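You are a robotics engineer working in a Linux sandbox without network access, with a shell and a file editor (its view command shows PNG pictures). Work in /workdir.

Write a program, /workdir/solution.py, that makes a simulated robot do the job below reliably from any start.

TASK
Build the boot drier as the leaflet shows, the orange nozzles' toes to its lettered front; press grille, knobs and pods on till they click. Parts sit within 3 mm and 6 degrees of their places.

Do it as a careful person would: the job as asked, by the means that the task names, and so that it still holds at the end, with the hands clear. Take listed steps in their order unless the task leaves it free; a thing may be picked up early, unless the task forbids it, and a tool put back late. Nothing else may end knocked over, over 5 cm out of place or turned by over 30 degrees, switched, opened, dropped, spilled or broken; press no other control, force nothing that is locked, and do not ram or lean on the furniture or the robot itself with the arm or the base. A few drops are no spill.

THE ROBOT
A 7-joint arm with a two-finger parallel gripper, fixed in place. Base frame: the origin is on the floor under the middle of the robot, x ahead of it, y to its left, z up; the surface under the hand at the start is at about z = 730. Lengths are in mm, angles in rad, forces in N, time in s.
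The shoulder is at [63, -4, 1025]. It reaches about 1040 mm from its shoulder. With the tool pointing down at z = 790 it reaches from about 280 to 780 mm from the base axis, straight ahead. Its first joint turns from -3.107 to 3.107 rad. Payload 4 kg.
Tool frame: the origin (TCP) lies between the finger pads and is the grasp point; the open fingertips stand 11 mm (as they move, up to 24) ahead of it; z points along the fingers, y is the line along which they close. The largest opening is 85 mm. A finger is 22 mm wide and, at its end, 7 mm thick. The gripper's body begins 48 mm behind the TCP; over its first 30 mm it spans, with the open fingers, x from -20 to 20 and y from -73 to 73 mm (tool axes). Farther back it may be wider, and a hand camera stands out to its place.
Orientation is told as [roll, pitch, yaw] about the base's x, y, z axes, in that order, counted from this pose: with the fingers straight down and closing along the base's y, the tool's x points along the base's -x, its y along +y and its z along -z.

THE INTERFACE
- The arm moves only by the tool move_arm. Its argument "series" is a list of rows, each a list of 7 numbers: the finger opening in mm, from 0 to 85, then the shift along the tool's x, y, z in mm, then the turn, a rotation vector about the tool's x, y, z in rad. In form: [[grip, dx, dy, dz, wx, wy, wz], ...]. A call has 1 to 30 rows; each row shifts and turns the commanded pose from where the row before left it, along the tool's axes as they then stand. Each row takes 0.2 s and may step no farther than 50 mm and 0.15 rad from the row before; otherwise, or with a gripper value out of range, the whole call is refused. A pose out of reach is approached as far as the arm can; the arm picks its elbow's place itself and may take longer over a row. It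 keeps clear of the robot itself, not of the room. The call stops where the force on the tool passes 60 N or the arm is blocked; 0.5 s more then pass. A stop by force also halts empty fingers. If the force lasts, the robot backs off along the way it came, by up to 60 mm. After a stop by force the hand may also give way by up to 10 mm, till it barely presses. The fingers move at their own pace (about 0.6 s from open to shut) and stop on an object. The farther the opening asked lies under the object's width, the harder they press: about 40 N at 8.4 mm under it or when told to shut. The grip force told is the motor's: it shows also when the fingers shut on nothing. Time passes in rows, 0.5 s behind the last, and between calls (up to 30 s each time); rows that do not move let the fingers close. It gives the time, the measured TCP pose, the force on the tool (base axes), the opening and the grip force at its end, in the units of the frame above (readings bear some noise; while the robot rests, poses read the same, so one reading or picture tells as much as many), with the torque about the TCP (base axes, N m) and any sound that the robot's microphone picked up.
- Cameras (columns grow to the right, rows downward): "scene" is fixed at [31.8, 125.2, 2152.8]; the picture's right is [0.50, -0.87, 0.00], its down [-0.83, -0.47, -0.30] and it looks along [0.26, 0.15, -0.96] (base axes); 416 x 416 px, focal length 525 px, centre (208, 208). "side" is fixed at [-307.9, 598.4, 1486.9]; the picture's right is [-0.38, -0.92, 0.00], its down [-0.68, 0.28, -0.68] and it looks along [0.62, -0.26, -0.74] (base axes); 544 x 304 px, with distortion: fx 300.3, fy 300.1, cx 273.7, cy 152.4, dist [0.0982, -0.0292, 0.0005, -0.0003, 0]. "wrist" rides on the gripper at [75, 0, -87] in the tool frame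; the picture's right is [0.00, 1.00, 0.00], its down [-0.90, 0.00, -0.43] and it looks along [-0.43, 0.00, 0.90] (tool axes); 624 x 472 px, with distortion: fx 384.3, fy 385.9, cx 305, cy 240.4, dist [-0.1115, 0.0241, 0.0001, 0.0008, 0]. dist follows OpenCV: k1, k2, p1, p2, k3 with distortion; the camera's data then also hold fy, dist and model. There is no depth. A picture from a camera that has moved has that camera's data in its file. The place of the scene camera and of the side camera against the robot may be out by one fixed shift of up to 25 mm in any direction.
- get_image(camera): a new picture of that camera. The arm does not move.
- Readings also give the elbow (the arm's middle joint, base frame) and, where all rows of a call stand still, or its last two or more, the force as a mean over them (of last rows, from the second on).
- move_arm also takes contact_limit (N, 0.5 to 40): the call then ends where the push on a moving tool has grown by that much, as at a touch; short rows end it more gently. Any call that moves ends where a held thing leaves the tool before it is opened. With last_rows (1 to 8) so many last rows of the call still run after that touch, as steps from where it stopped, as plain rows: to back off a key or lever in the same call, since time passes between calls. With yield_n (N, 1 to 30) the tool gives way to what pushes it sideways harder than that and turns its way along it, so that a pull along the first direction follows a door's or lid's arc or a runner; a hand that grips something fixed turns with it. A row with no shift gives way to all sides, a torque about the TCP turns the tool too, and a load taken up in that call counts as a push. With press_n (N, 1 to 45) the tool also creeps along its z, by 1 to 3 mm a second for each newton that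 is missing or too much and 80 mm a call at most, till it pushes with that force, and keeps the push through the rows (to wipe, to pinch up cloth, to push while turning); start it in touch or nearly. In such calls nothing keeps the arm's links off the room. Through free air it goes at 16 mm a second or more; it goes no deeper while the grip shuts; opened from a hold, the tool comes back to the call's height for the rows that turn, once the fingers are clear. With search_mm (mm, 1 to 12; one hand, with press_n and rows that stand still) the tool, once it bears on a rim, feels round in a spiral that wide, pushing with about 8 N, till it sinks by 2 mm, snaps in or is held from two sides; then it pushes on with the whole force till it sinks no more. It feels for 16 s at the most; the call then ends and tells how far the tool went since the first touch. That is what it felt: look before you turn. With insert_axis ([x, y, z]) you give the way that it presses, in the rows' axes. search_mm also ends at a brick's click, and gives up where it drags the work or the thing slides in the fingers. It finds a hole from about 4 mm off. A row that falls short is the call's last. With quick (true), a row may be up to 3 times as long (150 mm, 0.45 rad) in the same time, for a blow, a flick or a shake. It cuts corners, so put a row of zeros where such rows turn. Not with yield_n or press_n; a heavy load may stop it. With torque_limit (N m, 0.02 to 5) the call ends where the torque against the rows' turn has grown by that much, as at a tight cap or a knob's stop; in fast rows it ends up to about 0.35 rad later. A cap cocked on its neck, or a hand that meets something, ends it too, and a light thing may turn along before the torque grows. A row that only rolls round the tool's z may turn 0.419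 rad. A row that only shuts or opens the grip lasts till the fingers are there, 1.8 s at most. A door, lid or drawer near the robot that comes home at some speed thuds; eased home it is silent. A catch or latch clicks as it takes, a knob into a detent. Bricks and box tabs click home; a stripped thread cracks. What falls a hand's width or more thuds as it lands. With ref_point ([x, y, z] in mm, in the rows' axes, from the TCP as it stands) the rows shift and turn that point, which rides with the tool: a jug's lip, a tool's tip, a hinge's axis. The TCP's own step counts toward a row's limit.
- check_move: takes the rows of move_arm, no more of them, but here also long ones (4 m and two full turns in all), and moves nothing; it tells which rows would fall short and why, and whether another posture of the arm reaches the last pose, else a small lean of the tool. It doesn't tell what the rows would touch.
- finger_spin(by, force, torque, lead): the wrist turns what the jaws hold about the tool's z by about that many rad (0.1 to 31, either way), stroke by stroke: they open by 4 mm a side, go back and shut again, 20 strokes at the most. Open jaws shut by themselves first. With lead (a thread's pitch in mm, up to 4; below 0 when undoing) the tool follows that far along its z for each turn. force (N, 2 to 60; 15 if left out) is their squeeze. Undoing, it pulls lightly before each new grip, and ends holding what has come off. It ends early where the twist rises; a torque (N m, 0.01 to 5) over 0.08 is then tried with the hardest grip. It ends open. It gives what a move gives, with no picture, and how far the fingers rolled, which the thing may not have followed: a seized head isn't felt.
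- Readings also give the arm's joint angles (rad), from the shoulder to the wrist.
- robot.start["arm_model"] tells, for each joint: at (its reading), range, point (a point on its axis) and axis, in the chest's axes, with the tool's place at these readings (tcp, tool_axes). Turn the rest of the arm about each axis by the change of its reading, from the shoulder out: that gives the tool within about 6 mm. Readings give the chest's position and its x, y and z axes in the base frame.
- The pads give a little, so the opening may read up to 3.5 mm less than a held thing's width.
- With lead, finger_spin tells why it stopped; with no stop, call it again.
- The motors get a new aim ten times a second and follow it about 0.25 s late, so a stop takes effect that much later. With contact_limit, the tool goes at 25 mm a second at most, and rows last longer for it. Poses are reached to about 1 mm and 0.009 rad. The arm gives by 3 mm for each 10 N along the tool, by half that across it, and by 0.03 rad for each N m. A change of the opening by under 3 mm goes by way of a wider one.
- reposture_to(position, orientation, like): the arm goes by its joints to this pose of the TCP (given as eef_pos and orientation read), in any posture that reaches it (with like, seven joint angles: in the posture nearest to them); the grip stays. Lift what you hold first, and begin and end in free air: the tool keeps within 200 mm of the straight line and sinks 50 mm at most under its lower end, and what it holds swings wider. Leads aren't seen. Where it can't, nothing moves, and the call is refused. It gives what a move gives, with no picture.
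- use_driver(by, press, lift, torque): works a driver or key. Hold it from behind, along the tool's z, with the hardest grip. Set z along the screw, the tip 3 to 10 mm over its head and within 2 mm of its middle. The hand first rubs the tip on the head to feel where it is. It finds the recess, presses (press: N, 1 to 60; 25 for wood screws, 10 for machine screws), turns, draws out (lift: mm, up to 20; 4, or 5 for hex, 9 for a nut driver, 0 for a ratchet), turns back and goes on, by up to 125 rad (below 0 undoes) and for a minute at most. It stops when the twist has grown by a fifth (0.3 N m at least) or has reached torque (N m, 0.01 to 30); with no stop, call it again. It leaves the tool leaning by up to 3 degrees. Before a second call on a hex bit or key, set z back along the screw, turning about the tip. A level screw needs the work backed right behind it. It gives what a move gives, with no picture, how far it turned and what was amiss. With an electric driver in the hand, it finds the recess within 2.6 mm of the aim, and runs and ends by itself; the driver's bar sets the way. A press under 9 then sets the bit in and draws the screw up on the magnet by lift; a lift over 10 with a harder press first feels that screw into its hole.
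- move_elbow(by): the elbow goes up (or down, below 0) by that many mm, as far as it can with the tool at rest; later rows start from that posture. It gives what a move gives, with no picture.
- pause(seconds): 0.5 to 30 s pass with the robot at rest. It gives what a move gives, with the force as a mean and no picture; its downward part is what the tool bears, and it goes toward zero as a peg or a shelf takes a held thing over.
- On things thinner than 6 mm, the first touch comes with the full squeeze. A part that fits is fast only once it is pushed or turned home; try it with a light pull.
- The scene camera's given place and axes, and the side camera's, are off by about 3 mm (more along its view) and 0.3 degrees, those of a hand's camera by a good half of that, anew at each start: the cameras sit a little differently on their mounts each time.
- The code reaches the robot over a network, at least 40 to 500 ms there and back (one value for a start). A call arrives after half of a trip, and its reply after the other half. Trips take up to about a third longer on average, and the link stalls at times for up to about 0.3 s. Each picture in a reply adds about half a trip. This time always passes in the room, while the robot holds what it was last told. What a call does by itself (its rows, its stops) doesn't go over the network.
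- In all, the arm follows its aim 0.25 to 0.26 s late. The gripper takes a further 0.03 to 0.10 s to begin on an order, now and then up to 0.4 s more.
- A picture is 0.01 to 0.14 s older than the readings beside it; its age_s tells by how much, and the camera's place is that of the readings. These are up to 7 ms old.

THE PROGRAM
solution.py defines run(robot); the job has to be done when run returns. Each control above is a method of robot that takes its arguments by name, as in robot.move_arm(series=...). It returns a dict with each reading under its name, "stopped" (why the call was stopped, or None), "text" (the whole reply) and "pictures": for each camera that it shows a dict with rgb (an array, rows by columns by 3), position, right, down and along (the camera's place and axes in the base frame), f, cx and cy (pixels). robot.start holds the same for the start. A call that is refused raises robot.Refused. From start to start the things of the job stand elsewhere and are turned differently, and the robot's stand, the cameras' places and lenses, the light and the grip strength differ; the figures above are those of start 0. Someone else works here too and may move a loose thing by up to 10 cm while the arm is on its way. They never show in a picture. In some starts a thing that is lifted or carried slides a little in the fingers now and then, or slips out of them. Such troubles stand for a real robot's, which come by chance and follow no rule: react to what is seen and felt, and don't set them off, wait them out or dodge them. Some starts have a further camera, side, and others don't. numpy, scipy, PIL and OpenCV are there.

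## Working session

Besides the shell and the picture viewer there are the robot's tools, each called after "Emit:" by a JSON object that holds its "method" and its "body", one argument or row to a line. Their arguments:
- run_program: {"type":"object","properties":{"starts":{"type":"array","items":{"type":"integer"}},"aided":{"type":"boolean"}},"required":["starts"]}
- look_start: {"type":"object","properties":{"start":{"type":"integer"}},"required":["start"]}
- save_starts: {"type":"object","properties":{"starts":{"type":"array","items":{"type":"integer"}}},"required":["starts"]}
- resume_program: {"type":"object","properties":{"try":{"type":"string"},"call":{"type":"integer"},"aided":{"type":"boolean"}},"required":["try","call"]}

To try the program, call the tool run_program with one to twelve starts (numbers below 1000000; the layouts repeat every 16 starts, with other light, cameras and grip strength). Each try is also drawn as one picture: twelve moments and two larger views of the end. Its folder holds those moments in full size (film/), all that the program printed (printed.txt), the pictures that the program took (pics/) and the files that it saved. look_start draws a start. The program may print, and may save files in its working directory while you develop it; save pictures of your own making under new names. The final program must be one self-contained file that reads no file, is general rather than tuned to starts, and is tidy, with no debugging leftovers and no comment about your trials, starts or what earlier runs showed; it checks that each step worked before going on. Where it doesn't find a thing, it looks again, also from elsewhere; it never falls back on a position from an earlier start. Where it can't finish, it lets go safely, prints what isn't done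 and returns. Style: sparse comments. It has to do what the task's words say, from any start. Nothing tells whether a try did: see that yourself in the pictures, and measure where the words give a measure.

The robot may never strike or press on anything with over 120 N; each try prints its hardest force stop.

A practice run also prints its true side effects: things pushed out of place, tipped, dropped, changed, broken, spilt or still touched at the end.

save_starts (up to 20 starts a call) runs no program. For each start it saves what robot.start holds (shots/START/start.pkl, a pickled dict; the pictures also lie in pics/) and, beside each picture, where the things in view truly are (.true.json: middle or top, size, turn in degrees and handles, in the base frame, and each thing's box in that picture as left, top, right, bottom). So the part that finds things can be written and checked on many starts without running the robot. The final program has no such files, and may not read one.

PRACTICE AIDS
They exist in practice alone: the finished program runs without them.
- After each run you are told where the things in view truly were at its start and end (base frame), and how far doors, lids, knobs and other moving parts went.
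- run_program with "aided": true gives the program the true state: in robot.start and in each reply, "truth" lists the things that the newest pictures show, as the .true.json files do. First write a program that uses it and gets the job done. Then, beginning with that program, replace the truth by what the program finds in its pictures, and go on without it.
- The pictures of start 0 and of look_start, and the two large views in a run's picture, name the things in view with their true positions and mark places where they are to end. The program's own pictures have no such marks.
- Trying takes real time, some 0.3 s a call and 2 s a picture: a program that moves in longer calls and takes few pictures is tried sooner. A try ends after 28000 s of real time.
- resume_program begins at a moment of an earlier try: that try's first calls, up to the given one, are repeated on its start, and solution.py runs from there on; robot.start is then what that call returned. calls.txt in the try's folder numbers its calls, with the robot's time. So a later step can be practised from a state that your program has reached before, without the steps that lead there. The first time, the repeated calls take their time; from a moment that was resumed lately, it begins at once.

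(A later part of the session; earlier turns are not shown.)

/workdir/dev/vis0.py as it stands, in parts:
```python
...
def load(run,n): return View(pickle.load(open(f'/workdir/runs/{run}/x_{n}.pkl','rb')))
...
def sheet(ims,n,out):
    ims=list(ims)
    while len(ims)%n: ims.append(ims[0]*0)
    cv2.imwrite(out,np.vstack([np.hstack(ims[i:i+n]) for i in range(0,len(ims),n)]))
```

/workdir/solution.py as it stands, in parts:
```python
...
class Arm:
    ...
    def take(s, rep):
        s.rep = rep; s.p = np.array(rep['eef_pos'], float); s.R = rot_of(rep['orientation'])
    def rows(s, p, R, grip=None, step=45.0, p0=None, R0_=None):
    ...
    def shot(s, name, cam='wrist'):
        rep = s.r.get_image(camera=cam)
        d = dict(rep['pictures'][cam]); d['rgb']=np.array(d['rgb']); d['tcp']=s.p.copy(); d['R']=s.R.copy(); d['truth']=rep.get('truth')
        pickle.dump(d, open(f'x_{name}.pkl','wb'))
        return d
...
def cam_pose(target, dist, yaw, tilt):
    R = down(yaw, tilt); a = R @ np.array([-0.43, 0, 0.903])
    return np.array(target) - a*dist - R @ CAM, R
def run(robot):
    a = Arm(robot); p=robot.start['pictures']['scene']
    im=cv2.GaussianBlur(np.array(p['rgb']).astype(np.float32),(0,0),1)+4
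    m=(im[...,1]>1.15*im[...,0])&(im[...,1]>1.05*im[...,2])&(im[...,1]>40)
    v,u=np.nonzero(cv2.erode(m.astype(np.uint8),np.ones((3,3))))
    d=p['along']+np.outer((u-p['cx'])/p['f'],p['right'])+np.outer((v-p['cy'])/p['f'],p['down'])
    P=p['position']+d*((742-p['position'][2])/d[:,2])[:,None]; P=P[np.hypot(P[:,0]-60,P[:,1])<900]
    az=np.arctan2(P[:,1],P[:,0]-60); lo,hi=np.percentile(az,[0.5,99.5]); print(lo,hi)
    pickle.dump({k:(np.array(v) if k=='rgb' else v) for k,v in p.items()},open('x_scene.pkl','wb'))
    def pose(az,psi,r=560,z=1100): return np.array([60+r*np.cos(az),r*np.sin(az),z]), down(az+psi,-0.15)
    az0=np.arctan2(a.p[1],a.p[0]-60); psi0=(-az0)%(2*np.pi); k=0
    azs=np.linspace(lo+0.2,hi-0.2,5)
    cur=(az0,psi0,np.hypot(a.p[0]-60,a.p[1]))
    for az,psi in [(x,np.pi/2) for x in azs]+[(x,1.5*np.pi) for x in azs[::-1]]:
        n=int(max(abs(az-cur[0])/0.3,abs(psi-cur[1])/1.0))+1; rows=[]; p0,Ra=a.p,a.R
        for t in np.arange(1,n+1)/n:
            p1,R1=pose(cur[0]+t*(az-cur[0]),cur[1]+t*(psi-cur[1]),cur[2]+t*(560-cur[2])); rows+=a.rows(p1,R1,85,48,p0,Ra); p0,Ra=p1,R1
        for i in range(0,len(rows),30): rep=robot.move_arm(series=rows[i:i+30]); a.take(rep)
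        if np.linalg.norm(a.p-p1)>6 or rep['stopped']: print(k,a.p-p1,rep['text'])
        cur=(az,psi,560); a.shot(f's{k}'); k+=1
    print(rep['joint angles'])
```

Emit:
{"method": "run_program", "body": {
  "starts": [16,17,18,19]
}}

```text
start 16: the program ran to its end; ended at 27 s after 21 calls; force stops 0; side effects: none; picture: runs/007_start16/film.png
truly, at the start (base frame, mm): black riser pipe middle [256.0, 576.0, 789.0], turned 63.0 degrees; drip cup middle [117.0, 449.0, 750.0], turned -45.0 degrees; black riser pipe middle [202.0, 408.0, 789.0], turned -126.0 degrees; drip cup middle [18.0, 548.0, 750.0], turned -45.0 degrees; grey extension pipe middle [249.0, 686.0, 779.0], turned -45.0 degrees; boot nozzle middle [103.0, 642.0, 775.0], turned -45.0 degrees; cone nozzle middle [190.0, 622.0, 783.0], turned -45.0 degrees; black riser pipe middle [663.0, 304.0, 789.0], turned -65.0 degrees; drip cup middle [403.0, 110.0, 750.0], turned -11.0 degrees; black riser pipe middle [762.0, 298.0, 777.0], turned -171.0 degrees; drip cup middle [532.0, 62.0, 750.0], turned -115.0 degrees; grey extension pipe middle [370.0, 291.0, 779.0], turned -100.0 degrees; boot nozzle middle [650.0, 96.0, 775.0], turned -45.0 degrees; cone nozzle middle [629.0, 183.0, 783.0], turned -45.0 degrees; air filter middle [175.0, 513.0, 751.0], turned -45.0 degrees; scent pod middle [260.0, 348.0, 758.0], turned -124.0 degrees
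truly, at the end (base frame, mm): black riser pipe middle [256.0, 576.0, 789.0], turned 63.0 degrees; drip cup middle [117.0, 449.0, 750.0], turned -45.0 degrees; black riser pipe middle [202.0, 408.0, 789.0], turned -126.0 degrees; drip cup middle [18.0, 548.0, 750.0], turned -45.0 degrees; grey extension pipe middle [249.0, 686.0, 779.0], turned -45.0 degrees; boot nozzle middle [103.0, 642.0, 775.0], turned -45.0 degrees; cone nozzle middle [190.0, 622.0, 783.0], turned -45.0 degrees; black riser pipe middle [663.0, 304.0, 789.0], turned -65.0 degrees; drip cup middle [403.0, 110.0, 750.0], turned -11.0 degrees; black riser pipe middle [762.0, 298.0, 777.0], turned -171.0 degrees; drip cup middle [532.0, 62.0, 750.0], turned -115.0 degrees; grey extension pipe middle [370.0, 291.0, 779.0], turned -100.0 degrees; boot nozzle middle [650.0, 96.0, 775.0], turned -45.0 degrees; cone nozzle middle [629.0, 183.0, 783.0], turned -45.0 degrees; air filter middle [175.0, 513.0, 751.0], turned -45.0 degrees; scent pod middle [260.0, 348.0, 758.0], turned -124.0 degrees
-0.04974730033033657 1.6534911731132937
4 [-5.04033312  3.04852357 -1.4       ] t: 14.5
eef_pos: [120.5, 559.2, 1098.6]
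orientation: [0.002, 0.15, 3.018]
ft_force: [0.0, -0.2, -1.0]
moment: [-0.01, -0.04, 0.0]
opening: 85.3
finger_force: 0.0
joint angles: [1.447, 0.665, -0.253, 0.771, 0.307, 1.747, -1.723]
elbow: [99.9, 256.5, 1356.5]
joints allow a turn about the tool's z of: [1.396, -5.061]
chest position: [0.1, 0.2, 1025.0]
chest axes: [[1.0, 0.0, 0.0], [0.0, 1.0, 0.0], [0.0, 0.0, 1.0]]
[-0.218, 0.754, -0.855, 0.757, 0.407, 1.761, 1.347]

start 17: the program ran to its end; ended at 35 s after 21 calls; force stops 0; side effects: none; picture: runs/007_start17/film.png
truly, at the start (base frame, mm): black riser pipe middle [199.0, 661.0, 789.0], turned 50.0 degrees; drip cup middle [97.0, 455.0, 750.0], turned -63.0 degrees; black riser pipe middle [129.0, 806.0, 789.0], turned -45.0 degrees; drip cup middle [-53.0, 619.0, 750.0], turned -45.0 degrees; grey extension pipe middle [178.0, 757.0, 779.0], turned -45.0 degrees; boot nozzle middle [32.0, 713.0, 775.0], turned -45.0 degrees; cone nozzle middle [120.0, 692.0, 783.0], turned -45.0 degrees; black riser pipe middle [334.0, 308.0, 789.0], turned 133.0 degrees; drip cup middle [402.0, 134.0, 750.0], turned 64.0 degrees; black riser pipe middle [751.0, 315.0, 777.0], turned -180.0 degrees; drip cup middle [569.0, 26.0, 738.0], turned 178.0 degrees; grey extension pipe middle [607.0, 327.0, 779.0], turned 0.0 degrees; boot nozzle middle [582.0, 148.0, 775.0], turned 47.0 degrees; cone nozzle middle [494.0, 296.0, 783.0], turned -35.0 degrees; air filter middle [10.0, 471.0, 747.0], turned -23.0 degrees; scent pod middle [194.0, 445.0, 758.0], turned -40.0 degrees
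truly, at the end (base frame, mm): black riser pipe middle [199.0, 661.0, 789.0], turned 50.0 degrees; drip cup middle [97.0, 455.0, 750.0], turned -63.0 degrees; black riser pipe middle [129.0, 806.0, 789.0], turned -45.0 degrees; drip cup middle [-53.0, 619.0, 750.0], turned -45.0 degrees; grey extension pipe middle [178.0, 757.0, 779.0], turned -45.0 degrees; boot nozzle middle [32.0, 713.0, 775.0], turned -45.0 degrees; cone nozzle middle [120.0, 692.0, 783.0], turned -45.0 degrees; black riser pipe middle [334.0, 308.0, 789.0], turned 133.0 degrees; drip cup middle [402.0, 134.0, 750.0], turned 64.0 degrees; black riser pipe middle [751.0, 315.0, 777.0], turned -180.0 degrees; drip cup middle [569.0, 26.0, 738.0], turned 178.0 degrees; grey extension pipe middle [607.0, 327.0, 779.0], turned 0.0 degrees; boot nozzle middle [582.0, 148.0, 775.0], turned 47.0 degrees; cone nozzle middle [494.0, 296.0, 783.0], turned -35.0 degrees; air filter middle [10.0, 471.0, 747.0], turned -23.0 degrees; scent pod middle [194.0, 445.0, 758.0], turned -40.0 degrees
0.11369710202671539 1.7947506563070863
[0.148, 0.651, -0.227, 0.782, -0.014, 1.719, 1.55]

start 18: the program ran to its end; ended at 29 s after 21 calls; force stops 0; side effects: none; picture: runs/007_start18/film.png
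truly, at the start (base frame, mm): black riser pipe middle [290.0, 573.0, 789.0], turned -40.0 degrees; drip cup middle [176.0, 342.0, 750.0], turned 161.0 degrees; black riser pipe middle [235.0, 700.0, 789.0], turned -45.0 degrees; drip cup middle [53.0, 513.0, 750.0], turned -45.0 degrees; grey extension pipe middle [276.0, 390.0, 779.0], turned 138.0 degrees; boot nozzle middle [138.0, 607.0, 775.0], turned -45.0 degrees; cone nozzle middle [226.0, 586.0, 783.0], turned -45.0 degrees; black riser pipe middle [530.0, 86.0, 789.0], turned 115.0 degrees; drip cup middle [648.0, -95.0, 738.0], turned 127.0 degrees; black riser pipe middle [504.0, 6.0, 789.0], turned -170.0 degrees; drip cup middle [561.0, 164.0, 750.0], turned -140.0 degrees; grey extension pipe middle [452.0, 100.0, 779.0], turned 98.0 degrees; boot nozzle middle [714.0, 160.0, 775.0], turned -49.0 degrees; cone nozzle middle [634.0, 203.0, 783.0], turned -173.0 degrees; air filter middle [266.0, 305.0, 751.0], turned 106.0 degrees; scent pod middle [146.0, 407.0, 758.0], turned 136.0 degrees
truly, at the end (base frame, mm): black riser pipe middle [290.0, 573.0, 789.0], turned -40.0 degrees; drip cup middle [176.0, 342.0, 750.0], turned 161.0 degrees; black riser pipe middle [235.0, 700.0, 789.0], turned -45.0 degrees; drip cup middle [53.0, 513.0, 750.0], turned -45.0 degrees; grey extension pipe middle [276.0, 390.0, 779.0], turned 138.0 degrees; boot nozzle middle [138.0, 607.0, 775.0], turned -45.0 degrees; cone nozzle middle [226.0, 586.0, 783.0], turned -45.0 degrees; black riser pipe middle [530.0, 86.0, 789.0], turned 115.0 degrees; drip cup middle [648.0, -95.0, 738.0], turned 127.0 degrees; black riser pipe middle [504.0, 6.0, 789.0], turned -170.0 degrees; drip cup middle [561.0, 164.0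, 750.0], turned -140.0 degrees; grey extension pipe middle [452.0, 100.0, 779.0], turned 98.0 degrees; boot nozzle middle [714.0, 160.0, 775.0], turned -49.0 degrees; cone nozzle middle [634.0, 203.0, 783.0], turned -173.0 degrees; air filter middle [266.0, 305.0, 751.0], turned 106.0 degrees; scent pod middle [146.0, 407.0, 758.0], turned 136.0 degrees
-0.13080200020731425 1.5433122929342284
2 [-0.14664186  6.86601843 -2.6       ] t: 11.6
eef_pos: [485.9, 370.3, 1097.4]
orientation: [-0.001, 0.152, 2.278]
ft_force: [-1.1, -0.4, -0.4]
moment: [0.01, -0.02, 0.0]
opening: 85.1
finger_force: 0.0
joint angles: [1.115, 0.719, 0.871, 0.801, -0.391, 1.758, -1.351]
elbow: [191.6, 247.4, 1336.5]
joints allow a turn about the tool's z of: [1.92, -4.712]
chest position: [-0.1, 0.1, 1024.6]
chest axes: [[1.0, 0.0, 0.0], [0.0, 1.0, 0.0], [0.0, 0.0, 1.0]]
3 [ 0.90110976 -5.37706321  6.3       ] t: 13.3
eef_pos: [351.7, 473.2, 1106.3]
orientation: [-0.002, 0.143, 2.592]
ft_force: [0.7, -1.0, 0.0]
moment: [0.0, -0.02, 0.0]
opening: 85.1
finger_force: 0.0
joint angles: [1.412, 0.684, 0.827, 0.82, -0.354, 1.756, -1.349]
elbow: [107.8, 268.1, 1346.8]
joints allow a turn about the tool's z of: [1.92, -4.712]
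chest position: [-0.1, 0.1, 1024.6]
chest axes: [[1.0, 0.0001, 0.0], [-0.0001, 1.0, 0.0], [0.0, 0.0, 1.0]]
8 [-3.03175973 -6.12744392  1.1       ] t: 26.7
eef_pos: [575.4, 205.6, 1101.1]
orientation: [0.0, 0.143, -1.181]
ft_force: [0.1, -0.3, -1.0]
moment: [-0.01, -0.01, 0.02]
opening: 85.1
finger_force: 0.0
joint angles: [0.419, 0.625, 0.295, 0.827, -0.316, 1.735, 1.737]
elbow: [287.6, 96.8, 1366.4]
joints allow a turn about the tool's z of: [5.061, -1.396]
chest position: [-0.1, 0.1, 1024.6]
chest axes: [[1.0, 0.0, 0.0], [0.0, 1.0, 0.0], [0.0, 0.0, 1.0]]
[0.115, 0.642, 0.333, 0.803, -0.354, 1.747, 1.731]

start 19: the program ran to its end; ended at 30 s after 21 calls; force stops 0; side effects: none; picture: runs/007_start19/film.png
truly, at the start (base frame, mm): black riser pipe middle [590.0, 242.0, 789.0], turned -22.0 degrees; drip cup middle [350.0, 235.0, 750.0], turned -90.0 degrees; black riser pipe middle [611.0, 379.0, 789.0], turned -90.0 degrees; drip cup middle [350.0, 375.0, 750.0], turned -90.0 degrees; grey extension pipe middle [405.0, 75.0, 779.0], turned 110.0 degrees; boot nozzle middle [477.0, 382.0, 775.0], turned -90.0 degrees; cone nozzle middle [524.0, 305.0, 783.0], turned -90.0 degrees; black riser pipe middle [655.0, -266.0, 789.0], turned -122.0 degrees; drip cup middle [323.0, -17.0, 750.0], turned 93.0 degrees; black riser pipe middle [308.0, -313.0, 789.0], turned -103.0 degrees; drip cup middle [350.0, -385.0, 750.0], turned -90.0 degrees; grey extension pipe middle [722.0, -371.0, 749.0], turned 93.0 degrees; boot nozzle middle [493.0, -460.0, 763.0], turned 145.0 degrees; cone nozzle middle [533.0, -310.0, 783.0], turned -33.0 degrees; air filter middle [337.0, 61.0, 751.0], turned -4.0 degrees; scent pod middle [289.0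, 92.0, 746.0], turned -131.0 degrees
truly, at the end (base frame, mm): black riser pipe middle [590.0, 242.0, 789.0], turned -22.0 degrees; drip cup middle [350.0, 235.0, 750.0], turned -90.0 degrees; black riser pipe middle [611.0, 379.0, 789.0], turned -90.0 degrees; drip cup middle [350.0, 375.0, 750.0], turned -90.0 degrees; grey extension pipe middle [405.0, 75.0, 779.0], turned 110.0 degrees; boot nozzle middle [477.0, 382.0, 775.0], turned -90.0 degrees; cone nozzle middle [524.0, 305.0, 783.0], turned -90.0 degrees; black riser pipe middle [655.0, -266.0, 789.0], turned -122.0 degrees; drip cup middle [323.0, -17.0, 750.0], turned 93.0 degrees; black riser pipe middle [308.0, -313.0, 789.0], turned -103.0 degrees; drip cup middle [350.0, -385.0, 750.0], turned -90.0 degrees; grey extension pipe middle [722.0, -371.0, 749.0], turned 93.0 degrees; boot nozzle middle [493.0, -460.0, 763.0], turned 145.0 degrees; cone nozzle middle [533.0, -310.0, 783.0], turned -33.0 degrees; air filter middle [337.0, 61.0, 751.0], turned -4.0 degrees; scent pod middle [289.0, 92.0, 746.0], turned -131.0 degrees
-0.9299020316949856 0.875594272165105
[-0.672, 0.642, 0.358, 0.805, -0.363, 1.749, 1.747]
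```

```bash
cd /workdir; ls runs; cd dev; python3 -c "
from vis0 import *
import glob
r=[g.split('/')[-1] for g in glob.glob('../runs/*start19')][0]
f=lambda n:cv2.resize(load(r,n).rgb[::-1,::-1,::-1],None,fx=0.62,fy=0.62,interpolation=cv2.INTER_AREA)
sheet([f(f's{k}') for k in range(10)],4,'../v/a.png')"
```

```text
002_start8
003_start0
004_start0
005_start0
006_start0
007_start16
007_start17
007_start18
007_start19
```

View /workdir/v/a.png

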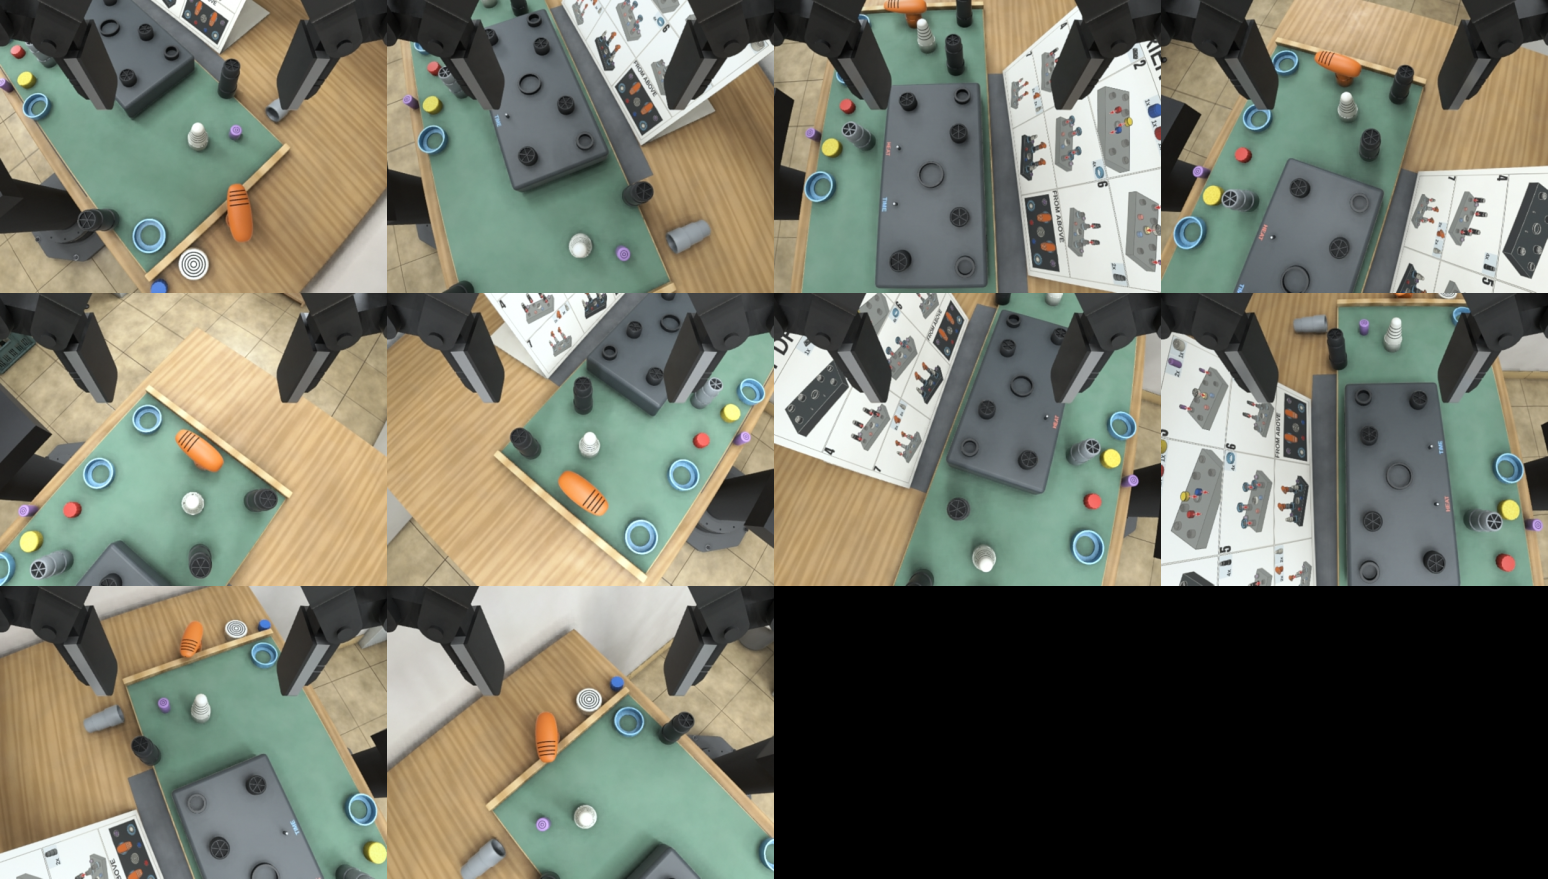

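```bash
cd /workdir; python3 - <<'EOF'
s=open('solution.py').read()
s=s.replace("if np.linalg.norm(a.p-p1)>6 or rep['stopped']: print(k,a.p-p1,rep['text'])","if rep['stopped']: print(k,rep['stopped'])").replace("; print(lo,hi)","")
s=s.replace("    print(rep['joint angles'])\n","""    (cx,cy),_,_=cv2.minAreaRect(P[:,:2].astype(np.float32)); c=np.array([cx,cy,796.]); az=np.arctan2(cy,cx-60); c[:2]+=60*np.array([np.cos(az),np.sin(az)])
    for k,psi in enumerate((1.5*np.pi,np.pi,np.pi/2)):
        p1,R1=cam_pose(c,300,az+psi,0.0); rows=a.rows(p1,R1,85,48)+[[85,0,0,0,0,0,0]]
        a.take(robot.move_arm(series=rows)); a.shot(f'b{k}')
""")
open('solution.py','w').write(s)
EOF
```

```text
(no output)
```

Emit:
{"method": "run_program", "body": {
  "starts": [20,21,22,23,24,25,26,27,28,29,30,31]
}}

```text
start 20: the program ran to its end; ended at 39 s after 27 calls; force stops 0; side effects: none; picture: runs/008_start20/film.png
truly, at the start (base frame, mm): black riser pipe middle [334.0, 672.0, 789.0], turned -45.0 degrees; drip cup middle [230.0, 450.0, 750.0], turned -144.0 degrees; black riser pipe middle [235.0, 771.0, 789.0], turned -45.0 degrees; drip cup middle [53.0, 583.0, 750.0], turned -45.0 degrees; grey extension pipe middle [284.0, 721.0, 779.0], turned -45.0 degrees; boot nozzle middle [138.0, 678.0, 775.0], turned -45.0 degrees; cone nozzle middle [226.0, 657.0, 783.0], turned -45.0 degrees; black riser pipe middle [531.0, 148.0, 789.0], turned 138.0 degrees; drip cup middle [444.0, 263.0, 750.0], turned 41.0 degrees; black riser pipe middle [558.0, 224.0, 789.0], turned 161.0 degrees; drip cup middle [559.0, 73.0, 750.0], turned 77.0 degrees; grey extension pipe middle [670.0, 202.0, 779.0], turned -64.0 degrees; boot nozzle middle [685.0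, 131.0, 775.0], turned -45.0 degrees; cone nozzle middle [622.0, 260.0, 783.0], turned 162.0 degrees; air filter middle [337.0, 379.0, 751.0], turned 22.0 degrees; scent pod middle [168.0, 419.0, 758.0], turned -162.0 degrees
truly, at the end (base frame, mm): black riser pipe middle [334.0, 672.0, 789.0], turned -45.0 degrees; drip cup middle [230.0, 450.0, 750.0], turned -144.0 degrees; black riser pipe middle [235.0, 771.0, 789.0], turned -45.0 degrees; drip cup middle [53.0, 583.0, 750.0], turned -45.0 degrees; grey extension pipe middle [284.0, 721.0, 779.0], turned -45.0 degrees; boot nozzle middle [138.0, 678.0, 775.0], turned -45.0 degrees; cone nozzle middle [226.0, 657.0, 783.0], turned -45.0 degrees; black riser pipe middle [531.0, 148.0, 789.0], turned 138.0 degrees; drip cup middle [444.0, 263.0, 750.0], turned 41.0 degrees; black riser pipe middle [558.0, 224.0, 789.0], turned 161.0 degrees; drip cup middle [559.0, 73.0, 750.0], turned 77.0 degrees; grey extension pipe middle [670.0, 202.0, 779.0], turned -64.0 degrees; boot nozzle middle [685.0, 131.0, 775.0], turned -45.0 degrees; cone nozzle middle [622.0, 260.0, 783.0], turned 162.0 degrees; air filter middle [337.0, 379.0, 751.0], turned 22.0 degrees; scent pod middle [168.0, 419.0, 758.0], turned -162.0 degrees

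start 21: the program ran to its end; ended at 49 s after 27 calls; force stops 0; side effects: none; picture: runs/008_start21/film.png
truly, at the start (base frame, mm): black riser pipe middle [542.0, 184.0, 789.0], turned 167.0 degrees; drip cup middle [254.0, 164.0, 750.0], turned 143.0 degrees; black riser pipe middle [561.0, 329.0, 789.0], turned -90.0 degrees; drip cup middle [269.0, 23.0, 750.0], turned -62.0 degrees; grey extension pipe middle [561.0, 259.0, 779.0], turned -90.0 degrees; boot nozzle middle [427.0, 332.0, 775.0], turned -90.0 degrees; cone nozzle middle [474.0, 255.0, 783.0], turned -90.0 degrees; black riser pipe middle [575.0, -415.0, 789.0], turned -76.0 degrees; drip cup middle [373.0, -531.0, 738.0], turned 150.0 degrees; black riser pipe middle [549.0, -522.0, 777.0], turned -68.0 degrees; drip cup middle [335.0, -224.0, 750.0], turned -104.0 degrees; grey extension pipe middle [344.0, -365.0, 779.0], turned -126.0 degrees; boot nozzle middle [468.0, -448.0, 775.0], turned 163.0 degrees; cone nozzle middle [474.0, -365.0, 783.0], turned -90.0 degrees; air filter middle [360.0, 76.0, 751.0], turned 89.0 degrees; scent pod middle [450.0, 193.0, 758.0], turned 103.0 degrees
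truly, at the end (base frame, mm): black riser pipe middle [542.0, 184.0, 789.0], turned 167.0 degrees; drip cup middle [254.0, 164.0, 750.0], turned 143.0 degrees; black riser pipe middle [561.0, 329.0, 789.0], turned -90.0 degrees; drip cup middle [269.0, 23.0, 750.0], turned -62.0 degrees; grey extension pipe middle [561.0, 259.0, 779.0], turned -90.0 degrees; boot nozzle middle [427.0, 332.0, 775.0], turned -90.0 degrees; cone nozzle middle [474.0, 255.0, 783.0], turned -90.0 degrees; black riser pipe middle [575.0, -415.0, 789.0], turned -76.0 degrees; drip cup middle [373.0, -531.0, 738.0], turned 150.0 degrees; black riser pipe middle [549.0, -522.0, 777.0], turned -68.0 degrees; drip cup middle [335.0, -224.0, 750.0], turned -104.0 degrees; grey extension pipe middle [344.0, -365.0, 779.0], turned -126.0 degrees; boot nozzle middle [468.0, -448.0, 775.0], turned 163.0 degrees; cone nozzle middle [474.0, -365.0, 783.0], turned -90.0 degrees; air filter middle [360.0, 76.0, 751.0], turned 89.0 degrees; scent pod middle [450.0, 193.0, 758.0], turned 103.0 degrees

start 22: the program ran to its end; ended at 38 s after 27 calls; force stops 0; side effects: none; picture: runs/008_start22/film.png
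truly, at the start (base frame, mm): black riser pipe middle [334.0, 601.0, 789.0], turned -45.0 degrees; drip cup middle [188.0, 412.0, 750.0], turned -158.0 degrees; black riser pipe middle [235.0, 700.0, 789.0], turned -45.0 degrees; drip cup middle [53.0, 513.0, 750.0], turned -45.0 degrees; grey extension pipe middle [266.0, 528.0, 779.0], turned 37.0 degrees; boot nozzle middle [138.0, 607.0, 775.0], turned -45.0 degrees; cone nozzle middle [226.0, 586.0, 783.0], turned -45.0 degrees; black riser pipe middle [757.0, 137.0, 789.0], turned -21.0 degrees; drip cup middle [337.0, 212.0, 750.0], turned -164.0 degrees; black riser pipe middle [503.0, 100.0, 789.0], turned -57.0 degrees; drip cup middle [561.0, 62.0, 750.0], turned 140.0 degrees; grey extension pipe middle [846.0, 107.0, 767.0], turned -6.0 degrees; boot nozzle middle [747.0, 27.0, 763.0], turned -124.0 degrees; cone nozzle middle [689.0, 111.0, 783.0], turned -94.0 degrees; air filter middle [231.0, 477.0, 751.0], turned 83.0 degrees; scent pod middle [252.0, 360.0, 758.0], turned 50.0 degrees
truly, at the end (base frame, mm): black riser pipe middle [334.0, 601.0, 789.0], turned -45.0 degrees; drip cup middle [188.0, 412.0, 750.0], turned -158.0 degrees; black riser pipe middle [235.0, 700.0, 789.0], turned -45.0 degrees; drip cup middle [53.0, 513.0, 750.0], turned -45.0 degrees; grey extension pipe middle [266.0, 528.0, 779.0], turned 37.0 degrees; boot nozzle middle [138.0, 607.0, 775.0], turned -45.0 degrees; cone nozzle middle [226.0, 586.0, 783.0], turned -45.0 degrees; black riser pipe middle [757.0, 137.0, 789.0], turned -21.0 degrees; drip cup middle [337.0, 212.0, 750.0], turned -164.0 degrees; black riser pipe middle [503.0, 100.0, 789.0], turned -57.0 degrees; drip cup middle [561.0, 62.0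, 750.0], turned 140.0 degrees; grey extension pipe middle [846.0, 107.0, 767.0], turned -6.0 degrees; boot nozzle middle [747.0, 27.0, 763.0], turned -124.0 degrees; cone nozzle middle [689.0, 111.0, 783.0], turned -94.0 degrees; air filter middle [231.0, 477.0, 751.0], turned 83.0 degrees; scent pod middle [252.0, 360.0, 758.0], turned 50.0 degrees

start 23: the program ran to its end; ended at 39 s after 27 calls; force stops 0; side effects: none; picture: runs/008_start23/film.png
truly, at the start (base frame, mm): black riser pipe middle [204.0, 443.0, 789.0], turned 120.0 degrees; drip cup middle [264.0, 368.0, 750.0], turned -140.0 degrees; black riser pipe middle [301.0, 650.0, 789.0], turned 34.0 degrees; drip cup middle [53.0, 583.0, 750.0], turned -45.0 degrees; grey extension pipe middle [284.0, 721.0, 779.0], turned -45.0 degrees; boot nozzle middle [138.0, 678.0, 775.0], turned -45.0 degrees; cone nozzle middle [226.0, 657.0, 783.0], turned -45.0 degrees; black riser pipe middle [472.0, 158.0, 789.0], turned -128.0 degrees; drip cup middle [357.0, 285.0, 750.0], turned 11.0 degrees; black riser pipe middle [826.0, 154.0, 777.0], turned -42.0 degrees; drip cup middle [570.0, 154.0, 750.0], turned -51.0 degrees; grey extension pipe middle [851.0, 317.0, 749.0], turned -45.0 degrees; boot nozzle middle [740.0, 80.0, 763.0], turned -89.0 degrees; cone nozzle middle [646.0, 219.0, 783.0], turned 120.0 degrees; air filter middle [199.0, 523.0, 751.0], turned 138.0 degrees; scent pod middle [275.0, 607.0, 758.0], turned -45.0 degrees
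truly, at the end (base frame, mm): black riser pipe middle [204.0, 443.0, 789.0], turned 120.0 degrees; drip cup middle [264.0, 368.0, 750.0], turned -140.0 degrees; black riser pipe middle [301.0, 650.0, 789.0], turned 34.0 degrees; drip cup middle [53.0, 583.0, 750.0], turned -45.0 degrees; grey extension pipe middle [284.0, 721.0, 779.0], turned -45.0 degrees; boot nozzle middle [138.0, 678.0, 775.0], turned -45.0 degrees; cone nozzle middle [226.0, 657.0, 783.0], turned -45.0 degrees; black riser pipe middle [472.0, 158.0, 789.0], turned -128.0 degrees; drip cup middle [357.0, 285.0, 750.0], turned 11.0 degrees; black riser pipe middle [826.0, 154.0, 777.0], turned -42.0 degrees; drip cup middle [570.0, 154.0, 750.0], turned -51.0 degrees; grey extension pipe middle [851.0, 317.0, 749.0], turned -45.0 degrees; boot nozzle middle [740.0, 80.0, 763.0], turned -89.0 degrees; cone nozzle middle [646.0, 219.0, 783.0], turned 120.0 degrees; air filter middle [199.0, 523.0, 751.0], turned 138.0 degrees; scent pod middle [275.0, 607.0, 758.0], turned -45.0 degrees

start 24: the program ran to its end; ended at 45 s after 27 calls; force stops 0; side effects: none; picture: runs/008_start24/film.png
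truly, at the start (base frame, mm): black riser pipe middle [298.0, 636.0, 789.0], turned -45.0 degrees; drip cup middle [103.0, 400.0, 750.0], turned 114.0 degrees; black riser pipe middle [199.0, 735.0, 789.0], turned -45.0 degrees; drip cup middle [18.0, 548.0, 750.0], turned -45.0 degrees; grey extension pipe middle [252.0, 565.0, 779.0], turned -35.0 degrees; boot nozzle middle [103.0, 642.0, 775.0], turned -45.0 degrees; cone nozzle middle [190.0, 622.0, 783.0], turned -45.0 degrees; black riser pipe middle [590.0, 247.0, 789.0], turned 122.0 degrees; drip cup middle [334.0, 195.0, 750.0], turned -135.0 degrees; black riser pipe middle [785.0, 115.0, 777.0], turned 101.0 degrees; drip cup middle [524.0, 52.0, 750.0], turned 90.0 degrees; grey extension pipe middle [833.0, 262.0, 748.0], turned 142.0 degrees; boot nozzle middle [650.0, 96.0, 775.0], turned -45.0 degrees; cone nozzle middle [629.0, 183.0, 783.0], turned -45.0 degrees; air filter middle [196.0, 456.0, 751.0], turned 140.0 degrees; scent pod middle [311.0, 352.0, 758.0], turned -114.0 degrees
truly, at the end (base frame, mm): black riser pipe middle [298.0, 636.0, 789.0], turned -45.0 degrees; drip cup middle [103.0, 400.0, 750.0], turned 114.0 degrees; black riser pipe middle [199.0, 735.0, 789.0], turned -45.0 degrees; drip cup middle [18.0, 548.0, 750.0], turned -45.0 degrees; grey extension pipe middle [252.0, 565.0, 779.0], turned -35.0 degrees; boot nozzle middle [103.0, 642.0, 775.0], turned -45.0 degrees; cone nozzle middle [190.0, 622.0, 783.0], turned -45.0 degrees; black riser pipe middle [590.0, 247.0, 789.0], turned 122.0 degrees; drip cup middle [334.0, 195.0, 750.0], turned -135.0 degrees; black riser pipe middle [785.0, 115.0, 777.0], turned 101.0 degrees; drip cup middle [524.0, 52.0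, 750.0], turned 90.0 degrees; grey extension pipe middle [833.0, 262.0, 748.0], turned 142.0 degrees; boot nozzle middle [650.0, 96.0, 775.0], turned -45.0 degrees; cone nozzle middle [629.0, 183.0, 783.0], turned -45.0 degrees; air filter middle [196.0, 456.0, 751.0], turned 140.0 degrees; scent pod middle [311.0, 352.0, 758.0], turned -114.0 degrees

start 25: the program ran to its end; ended at 39 s after 27 calls; force stops 0; side effects: none; picture: runs/008_start25/film.png
truly, at the start (base frame, mm): black riser pipe middle [168.0, 482.0, 789.0], turned 41.0 degrees; drip cup middle [226.0, 627.0, 750.0], turned 146.0 degrees; black riser pipe middle [164.0, 771.0, 789.0], turned -45.0 degrees; drip cup middle [-18.0, 583.0, 750.0], turned -45.0 degrees; grey extension pipe middle [214.0, 721.0, 779.0], turned -45.0 degrees; boot nozzle middle [68.0, 678.0, 775.0], turned -45.0 degrees; cone nozzle middle [155.0, 657.0, 783.0], turned -45.0 degrees; black riser pipe middle [726.0, 268.0, 789.0], turned -100.0 degrees; drip cup middle [248.0, 322.0, 750.0], turned 69.0 degrees; black riser pipe middle [513.0, 66.0, 789.0], turned 123.0 degrees; drip cup middle [742.0, 138.0, 738.0], turned -9.0 degrees; grey extension pipe middle [690.0, 351.0, 767.0], turned -6.0 degrees; boot nozzle middle [614.0, 131.0, 775.0], turned -45.0 degrees; cone nozzle middle [592.0, 227.0, 783.0], turned 166.0 degrees; air filter middle [140.0, 549.0, 751.0], turned -45.0 degrees; scent pod middle [214.0, 418.0, 758.0], turned -42.0 degrees
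truly, at the end (base frame, mm): black riser pipe middle [168.0, 482.0, 789.0], turned 41.0 degrees; drip cup middle [226.0, 627.0, 750.0], turned 146.0 degrees; black riser pipe middle [164.0, 771.0, 789.0], turned -45.0 degrees; drip cup middle [-18.0, 583.0, 750.0], turned -45.0 degrees; grey extension pipe middle [214.0, 721.0, 779.0], turned -45.0 degrees; boot nozzle middle [68.0, 678.0, 775.0], turned -45.0 degrees; cone nozzle middle [155.0, 657.0, 783.0], turned -45.0 degrees; black riser pipe middle [726.0, 268.0, 789.0], turned -100.0 degrees; drip cup middle [248.0, 322.0, 750.0], turned 69.0 degrees; black riser pipe middle [513.0, 66.0, 789.0], turned 123.0 degrees; drip cup middle [742.0, 138.0, 738.0], turned -9.0 degrees; grey extension pipe middle [690.0, 351.0, 767.0], turned -6.0 degrees; boot nozzle middle [614.0, 131.0, 775.0], turned -45.0 degrees; cone nozzle middle [592.0, 227.0, 783.0], turned 166.0 degrees; air filter middle [140.0, 549.0, 751.0], turned -45.0 degrees; scent pod middle [214.0, 418.0, 758.0], turned -42.0 degrees

start 26: the program ran to its end; ended at 44 s after 27 calls; force stops 0; side effects: none; picture: runs/008_start26/film.png
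truly, at the start (base frame, mm): black riser pipe middle [333.0, 261.0, 789.0], turned 178.0 degrees; drip cup middle [330.0, 121.0, 750.0], turned -60.0 degrees; black riser pipe middle [611.0, 479.0, 789.0], turned -90.0 degrees; drip cup middle [350.0, 475.0, 750.0], turned -90.0 degrees; grey extension pipe middle [611.0, 409.0, 779.0], turned -90.0 degrees; boot nozzle middle [477.0, 481.0, 775.0], turned -90.0 degrees; cone nozzle middle [524.0, 405.0, 783.0], turned -90.0 degrees; black riser pipe middle [731.0, -169.0, 748.0], turned 86.0 degrees; drip cup middle [388.0, -376.0, 738.0], turned 98.0 degrees; black riser pipe middle [408.0, -155.0, 789.0], turned 14.0 degrees; drip cup middle [315.0, -77.0, 750.0], turned -81.0 degrees; grey extension pipe middle [472.0, -436.0, 749.0], turned 174.0 degrees; boot nozzle middle [489.0, -280.0, 775.0], turned 82.0 degrees; cone nozzle middle [524.0, -215.0, 783.0], turned -90.0 degrees; air filter middle [544.0, 339.0, 751.0], turned 166.0 degrees; scent pod middle [411.0, 254.0, 758.0], turned -35.0 degrees
truly, at the end (base frame, mm): black riser pipe middle [333.0, 261.0, 789.0], turned 178.0 degrees; drip cup middle [330.0, 121.0, 750.0], turned -60.0 degrees; black riser pipe middle [611.0, 479.0, 789.0], turned -90.0 degrees; drip cup middle [350.0, 475.0, 750.0], turned -90.0 degrees; grey extension pipe middle [611.0, 409.0, 779.0], turned -90.0 degrees; boot nozzle middle [477.0, 481.0, 775.0], turned -90.0 degrees; cone nozzle middle [524.0, 405.0, 783.0], turned -90.0 degrees; black riser pipe middle [731.0, -169.0, 748.0], turned 86.0 degrees; drip cup middle [388.0, -376.0, 738.0], turned 98.0 degrees; black riser pipe middle [408.0, -155.0, 789.0], turned 14.0 degrees; drip cup middle [315.0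, -77.0, 750.0], turned -81.0 degrees; grey extension pipe middle [472.0, -436.0, 749.0], turned 174.0 degrees; boot nozzle middle [489.0, -280.0, 775.0], turned 82.0 degrees; cone nozzle middle [524.0, -215.0, 783.0], turned -90.0 degrees; air filter middle [544.0, 339.0, 751.0], turned 166.0 degrees; scent pod middle [411.0, 254.0, 758.0], turned -35.0 degrees

start 27: the program ran to its end; ended at 40 s after 27 calls; force stops 0; side effects: none; picture: runs/008_start27/film.png
truly, at the start (base frame, mm): black riser pipe middle [474.0, 360.0, 789.0], turned 85.0 degrees; drip cup middle [350.0, 27.0, 750.0], turned -159.0 degrees; black riser pipe middle [611.0, 499.0, 789.0], turned -90.0 degrees; drip cup middle [350.0, 495.0, 750.0], turned -90.0 degrees; grey extension pipe middle [611.0, 429.0, 779.0], turned -90.0 degrees; boot nozzle middle [477.0, 502.0, 775.0], turned -90.0 degrees; cone nozzle middle [524.0, 425.0, 783.0], turned -90.0 degrees; black riser pipe middle [604.0, -362.0, 777.0], turned 12.0 degrees; drip cup middle [609.0, -240.0, 750.0], turned -17.0 degrees; black riser pipe middle [469.0, -363.0, 777.0], turned -21.0 degrees; drip cup middle [378.0, -211.0, 750.0], turned -22.0 degrees; grey extension pipe middle [665.0, -363.0, 767.0], turned 165.0 degrees; boot nozzle middle [477.0, -271.0, 775.0], turned -90.0 degrees; cone nozzle middle [524.0, -195.0, 783.0], turned -90.0 degrees; air filter middle [352.0, 250.0, 751.0], turned 27.0 degrees; scent pod middle [556.0, 335.0, 758.0], turned 25.0 degrees
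truly, at the end (base frame, mm): black riser pipe middle [474.0, 360.0, 789.0], turned 85.0 degrees; drip cup middle [350.0, 27.0, 750.0], turned -159.0 degrees; black riser pipe middle [611.0, 499.0, 789.0], turned -90.0 degrees; drip cup middle [350.0, 495.0, 750.0], turned -90.0 degrees; grey extension pipe middle [611.0, 429.0, 779.0], turned -90.0 degrees; boot nozzle middle [477.0, 502.0, 775.0], turned -90.0 degrees; cone nozzle middle [524.0, 425.0, 783.0], turned -90.0 degrees; black riser pipe middle [604.0, -362.0, 777.0], turned 12.0 degrees; drip cup middle [609.0, -240.0, 750.0], turned -17.0 degrees; black riser pipe middle [469.0, -363.0, 777.0], turned -21.0 degrees; drip cup middle [378.0, -211.0, 750.0], turned -22.0 degrees; grey extension pipe middle [665.0, -363.0, 767.0], turned 165.0 degrees; boot nozzle middle [477.0, -271.0, 775.0], turned -90.0 degrees; cone nozzle middle [524.0, -195.0, 783.0], turned -90.0 degrees; air filter middle [352.0, 250.0, 751.0], turned 27.0 degrees; scent pod middle [556.0, 335.0, 758.0], turned 25.0 degrees

start 28: the program ran to its end; ended at 35 s after 26 calls; force stops 0; side effects: none; picture: runs/008_start28/film.png
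truly, at the start (base frame, mm): black riser pipe middle [633.0, 335.0, 789.0], turned 146.0 degrees; drip cup middle [353.0, 39.0, 750.0], turned 3.0 degrees; black riser pipe middle [611.0, 479.0, 789.0], turned -90.0 degrees; drip cup middle [378.0, 253.0, 750.0], turned 93.0 degrees; grey extension pipe middle [611.0, 409.0, 779.0], turned -90.0 degrees; boot nozzle middle [477.0, 482.0, 775.0], turned -90.0 degrees; cone nozzle middle [524.0, 405.0, 783.0], turned -90.0 degrees; black riser pipe middle [628.0, -157.0, 789.0], turned -165.0 degrees; drip cup middle [305.0, -189.0, 750.0], turned -114.0 degrees; black riser pipe middle [584.0, -256.0, 789.0], turned 88.0 degrees; drip cup middle [493.0, -288.0, 750.0], turned -80.0 degrees; grey extension pipe middle [341.0, -35.0, 779.0], turned -59.0 degrees; boot nozzle middle [465.0, -386.0, 763.0], turned -62.0 degrees; cone nozzle middle [524.0, -215.0, 783.0], turned -90.0 degrees; air filter middle [416.0, 329.0, 751.0], turned 135.0 degrees; scent pod middle [348.0, 114.0, 758.0], turned -176.0 degrees
truly, at the end (base frame, mm): black riser pipe middle [633.0, 335.0, 789.0], turned 146.0 degrees; drip cup middle [353.0, 39.0, 750.0], turned 3.0 degrees; black riser pipe middle [611.0, 479.0, 789.0], turned -90.0 degrees; drip cup middle [378.0, 253.0, 750.0], turned 93.0 degrees; grey extension pipe middle [611.0, 409.0, 779.0], turned -90.0 degrees; boot nozzle middle [477.0, 482.0, 775.0], turned -90.0 degrees; cone nozzle middle [524.0, 405.0, 783.0], turned -90.0 degrees; black riser pipe middle [628.0, -157.0, 789.0], turned -165.0 degrees; drip cup middle [305.0, -189.0, 750.0], turned -114.0 degrees; black riser pipe middle [584.0, -256.0, 789.0], turned 88.0 degrees; drip cup middle [493.0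, -288.0, 750.0], turned -80.0 degrees; grey extension pipe middle [341.0, -35.0, 779.0], turned -59.0 degrees; boot nozzle middle [465.0, -386.0, 763.0], turned -62.0 degrees; cone nozzle middle [524.0, -215.0, 783.0], turned -90.0 degrees; air filter middle [416.0, 329.0, 751.0], turned 135.0 degrees; scent pod middle [348.0, 114.0, 758.0], turned -176.0 degrees

start 29: the program ran to its end; ended at 45 s after 27 calls; force stops 0; side effects: none; picture: runs/008_start29/film.png
truly, at the start (base frame, mm): black riser pipe middle [310.0, 613.0, 789.0], turned 60.0 degrees; drip cup middle [180.0, 427.0, 750.0], turned -141.0 degrees; black riser pipe middle [199.0, 735.0, 789.0], turned -45.0 degrees; drip cup middle [18.0, 548.0, 750.0], turned -45.0 degrees; grey extension pipe middle [257.0, 407.0, 779.0], turned -140.0 degrees; boot nozzle middle [103.0, 642.0, 775.0], turned -45.0 degrees; cone nozzle middle [190.0, 622.0, 783.0], turned -45.0 degrees; black riser pipe middle [467.0, 65.0, 789.0], turned 131.0 degrees; drip cup middle [550.0, 216.0, 750.0], turned -154.0 degrees; black riser pipe middle [820.0, 235.0, 777.0], turned -28.0 degrees; drip cup middle [544.0, 38.0, 750.0], turned 81.0 degrees; grey extension pipe middle [646.0, 93.0, 779.0], turned -38.0 degrees; boot nozzle middle [732.0, 153.0, 775.0], turned 144.0 degrees; cone nozzle middle [688.0, 214.0, 783.0], turned 33.0 degrees; air filter middle [218.0, 524.0, 751.0], turned -163.0 degrees; scent pod middle [275.0, 576.0, 758.0], turned 125.0 degrees
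truly, at the end (base frame, mm): black riser pipe middle [310.0, 613.0, 789.0], turned 60.0 degrees; drip cup middle [180.0, 427.0, 750.0], turned -141.0 degrees; black riser pipe middle [199.0, 735.0, 789.0], turned -45.0 degrees; drip cup middle [18.0, 548.0, 750.0], turned -45.0 degrees; grey extension pipe middle [257.0, 407.0, 779.0], turned -140.0 degrees; boot nozzle middle [103.0, 642.0, 775.0], turned -45.0 degrees; cone nozzle middle [190.0, 622.0, 783.0], turned -45.0 degrees; black riser pipe middle [467.0, 65.0, 789.0], turned 131.0 degrees; drip cup middle [550.0, 216.0, 750.0], turned -154.0 degrees; black riser pipe middle [820.0, 235.0, 777.0], turned -28.0 degrees; drip cup middle [544.0, 38.0, 750.0], turned 81.0 degrees; grey extension pipe middle [646.0, 93.0, 779.0], turned -38.0 degrees; boot nozzle middle [732.0, 153.0, 775.0], turned 144.0 degrees; cone nozzle middle [688.0, 214.0, 783.0], turned 33.0 degrees; air filter middle [218.0, 524.0, 751.0], turned -163.0 degrees; scent pod middle [275.0, 576.0, 758.0], turned 125.0 degrees

start 30: the program ran to its end; ended at 46 s after 27 calls; force stops 0; side effects: none; picture: runs/008_start30/film.png
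truly, at the start (base frame, mm): black riser pipe middle [611.0, 239.0, 789.0], turned -90.0 degrees; drip cup middle [340.0, 50.0, 750.0], turned -1.0 degrees; black riser pipe middle [611.0, 379.0, 789.0], turned -90.0 degrees; drip cup middle [325.0, 127.0, 750.0], turned 94.0 degrees; grey extension pipe middle [611.0, 309.0, 779.0], turned -90.0 degrees; boot nozzle middle [477.0, 382.0, 775.0], turned -90.0 degrees; cone nozzle middle [524.0, 305.0, 783.0], turned -90.0 degrees; black riser pipe middle [422.0, -31.0, 789.0], turned -109.0 degrees; drip cup middle [382.0, -166.0, 750.0], turned 28.0 degrees; black riser pipe middle [394.0, -482.0, 777.0], turned -167.0 degrees; drip cup middle [309.0, -476.0, 738.0], turned -90.0 degrees; grey extension pipe middle [464.0, -314.0, 779.0], turned 116.0 degrees; boot nozzle middle [573.0, -469.0, 763.0], turned 106.0 degrees; cone nozzle middle [547.0, -322.0, 783.0], turned 63.0 degrees; air filter middle [425.0, 171.0, 751.0], turned 77.0 degrees; scent pod middle [542.0, 252.0, 758.0], turned -163.0 degrees
truly, at the end (base frame, mm): black riser pipe middle [611.0, 239.0, 789.0], turned -90.0 degrees; drip cup middle [340.0, 50.0, 750.0], turned -1.0 degrees; black riser pipe middle [611.0, 379.0, 789.0], turned -90.0 degrees; drip cup middle [325.0, 127.0, 750.0], turned 94.0 degrees; grey extension pipe middle [611.0, 309.0, 779.0], turned -90.0 degrees; boot nozzle middle [477.0, 382.0, 775.0], turned -90.0 degrees; cone nozzle middle [524.0, 305.0, 783.0], turned -90.0 degrees; black riser pipe middle [422.0, -31.0, 789.0], turned -109.0 degrees; drip cup middle [382.0, -166.0, 750.0], turned 28.0 degrees; black riser pipe middle [394.0, -482.0, 777.0], turned -167.0 degrees; drip cup middle [309.0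, -476.0, 738.0], turned -90.0 degrees; grey extension pipe middle [464.0, -314.0, 779.0], turned 116.0 degrees; boot nozzle middle [573.0, -469.0, 763.0], turned 106.0 degrees; cone nozzle middle [547.0, -322.0, 783.0], turned 63.0 degrees; air filter middle [425.0, 171.0, 751.0], turned 77.0 degrees; scent pod middle [542.0, 252.0, 758.0], turned -163.0 degrees

start 31: the program ran to its end; ended at 44 s after 27 calls; force stops 0; side effects: none; picture: runs/008_start31/film.png
truly, at the start (base frame, mm): black riser pipe middle [585.0, 319.0, 789.0], turned -134.0 degrees; drip cup middle [304.0, 57.0, 750.0], turned 136.0 degrees; black riser pipe middle [561.0, 479.0, 789.0], turned -90.0 degrees; drip cup middle [300.0, 475.0, 750.0], turned -90.0 degrees; grey extension pipe middle [561.0, 409.0, 779.0], turned -90.0 degrees; boot nozzle middle [427.0, 482.0, 775.0], turned -90.0 degrees; cone nozzle middle [477.0, 307.0, 783.0], turned 89.0 degrees; black riser pipe middle [691.0, -252.0, 748.0], turned 93.0 degrees; drip cup middle [278.0, -101.0, 750.0], turned -119.0 degrees; black riser pipe middle [529.0, -370.0, 777.0], turned 97.0 degrees; drip cup middle [328.0, -300.0, 750.0], turned 96.0 degrees; grey extension pipe middle [645.0, -171.0, 767.0], turned -86.0 degrees; boot nozzle middle [450.0, -371.0, 763.0], turned 168.0 degrees; cone nozzle middle [474.0, -215.0, 783.0], turned -90.0 degrees; air filter middle [285.0, 210.0, 751.0], turned -22.0 degrees; scent pod middle [352.0, 313.0, 758.0], turned 91.0 degrees
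truly, at the end (base frame, mm): black riser pipe middle [585.0, 319.0, 789.0], turned -134.0 degrees; drip cup middle [304.0, 57.0, 750.0], turned 136.0 degrees; black riser pipe middle [561.0, 479.0, 789.0], turned -90.0 degrees; drip cup middle [300.0, 475.0, 750.0], turned -90.0 degrees; grey extension pipe middle [561.0, 409.0, 779.0], turned -90.0 degrees; boot nozzle middle [427.0, 482.0, 775.0], turned -90.0 degrees; cone nozzle middle [477.0, 307.0, 783.0], turned 89.0 degrees; black riser pipe middle [691.0, -252.0, 748.0], turned 93.0 degrees; drip cup middle [278.0, -101.0, 750.0], turned -119.0 degrees; black riser pipe middle [529.0, -370.0, 777.0], turned 97.0 degrees; drip cup middle [328.0, -300.0, 750.0], turned 96.0 degrees; grey extension pipe middle [645.0, -171.0, 767.0], turned -86.0 degrees; boot nozzle middle [450.0, -371.0, 763.0], turned 168.0 degrees; cone nozzle middle [474.0, -215.0, 783.0], turned -90.0 degrees; air filter middle [285.0, 210.0, 751.0], turned -22.0 degrees; scent pod middle [352.0, 313.0, 758.0], turned 91.0 degrees
```

```bash
cd /workdir
cd dev; python3 -c "
from vis0 import *
import glob
rs=sorted([g.split('/')[-1] for g in glob.glob('../runs/00[78]_start*')])
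f=lambda r,n:cv2.resize(load(r,n).rgb[::-1,::-1,::-1],None,fx=0.62,fy=0.62,interpolation=cv2.INTER_AREA)
sheet([f(r,'s0') for r in rs],4,'../v/a.png')"
```

```text
(no output)
```

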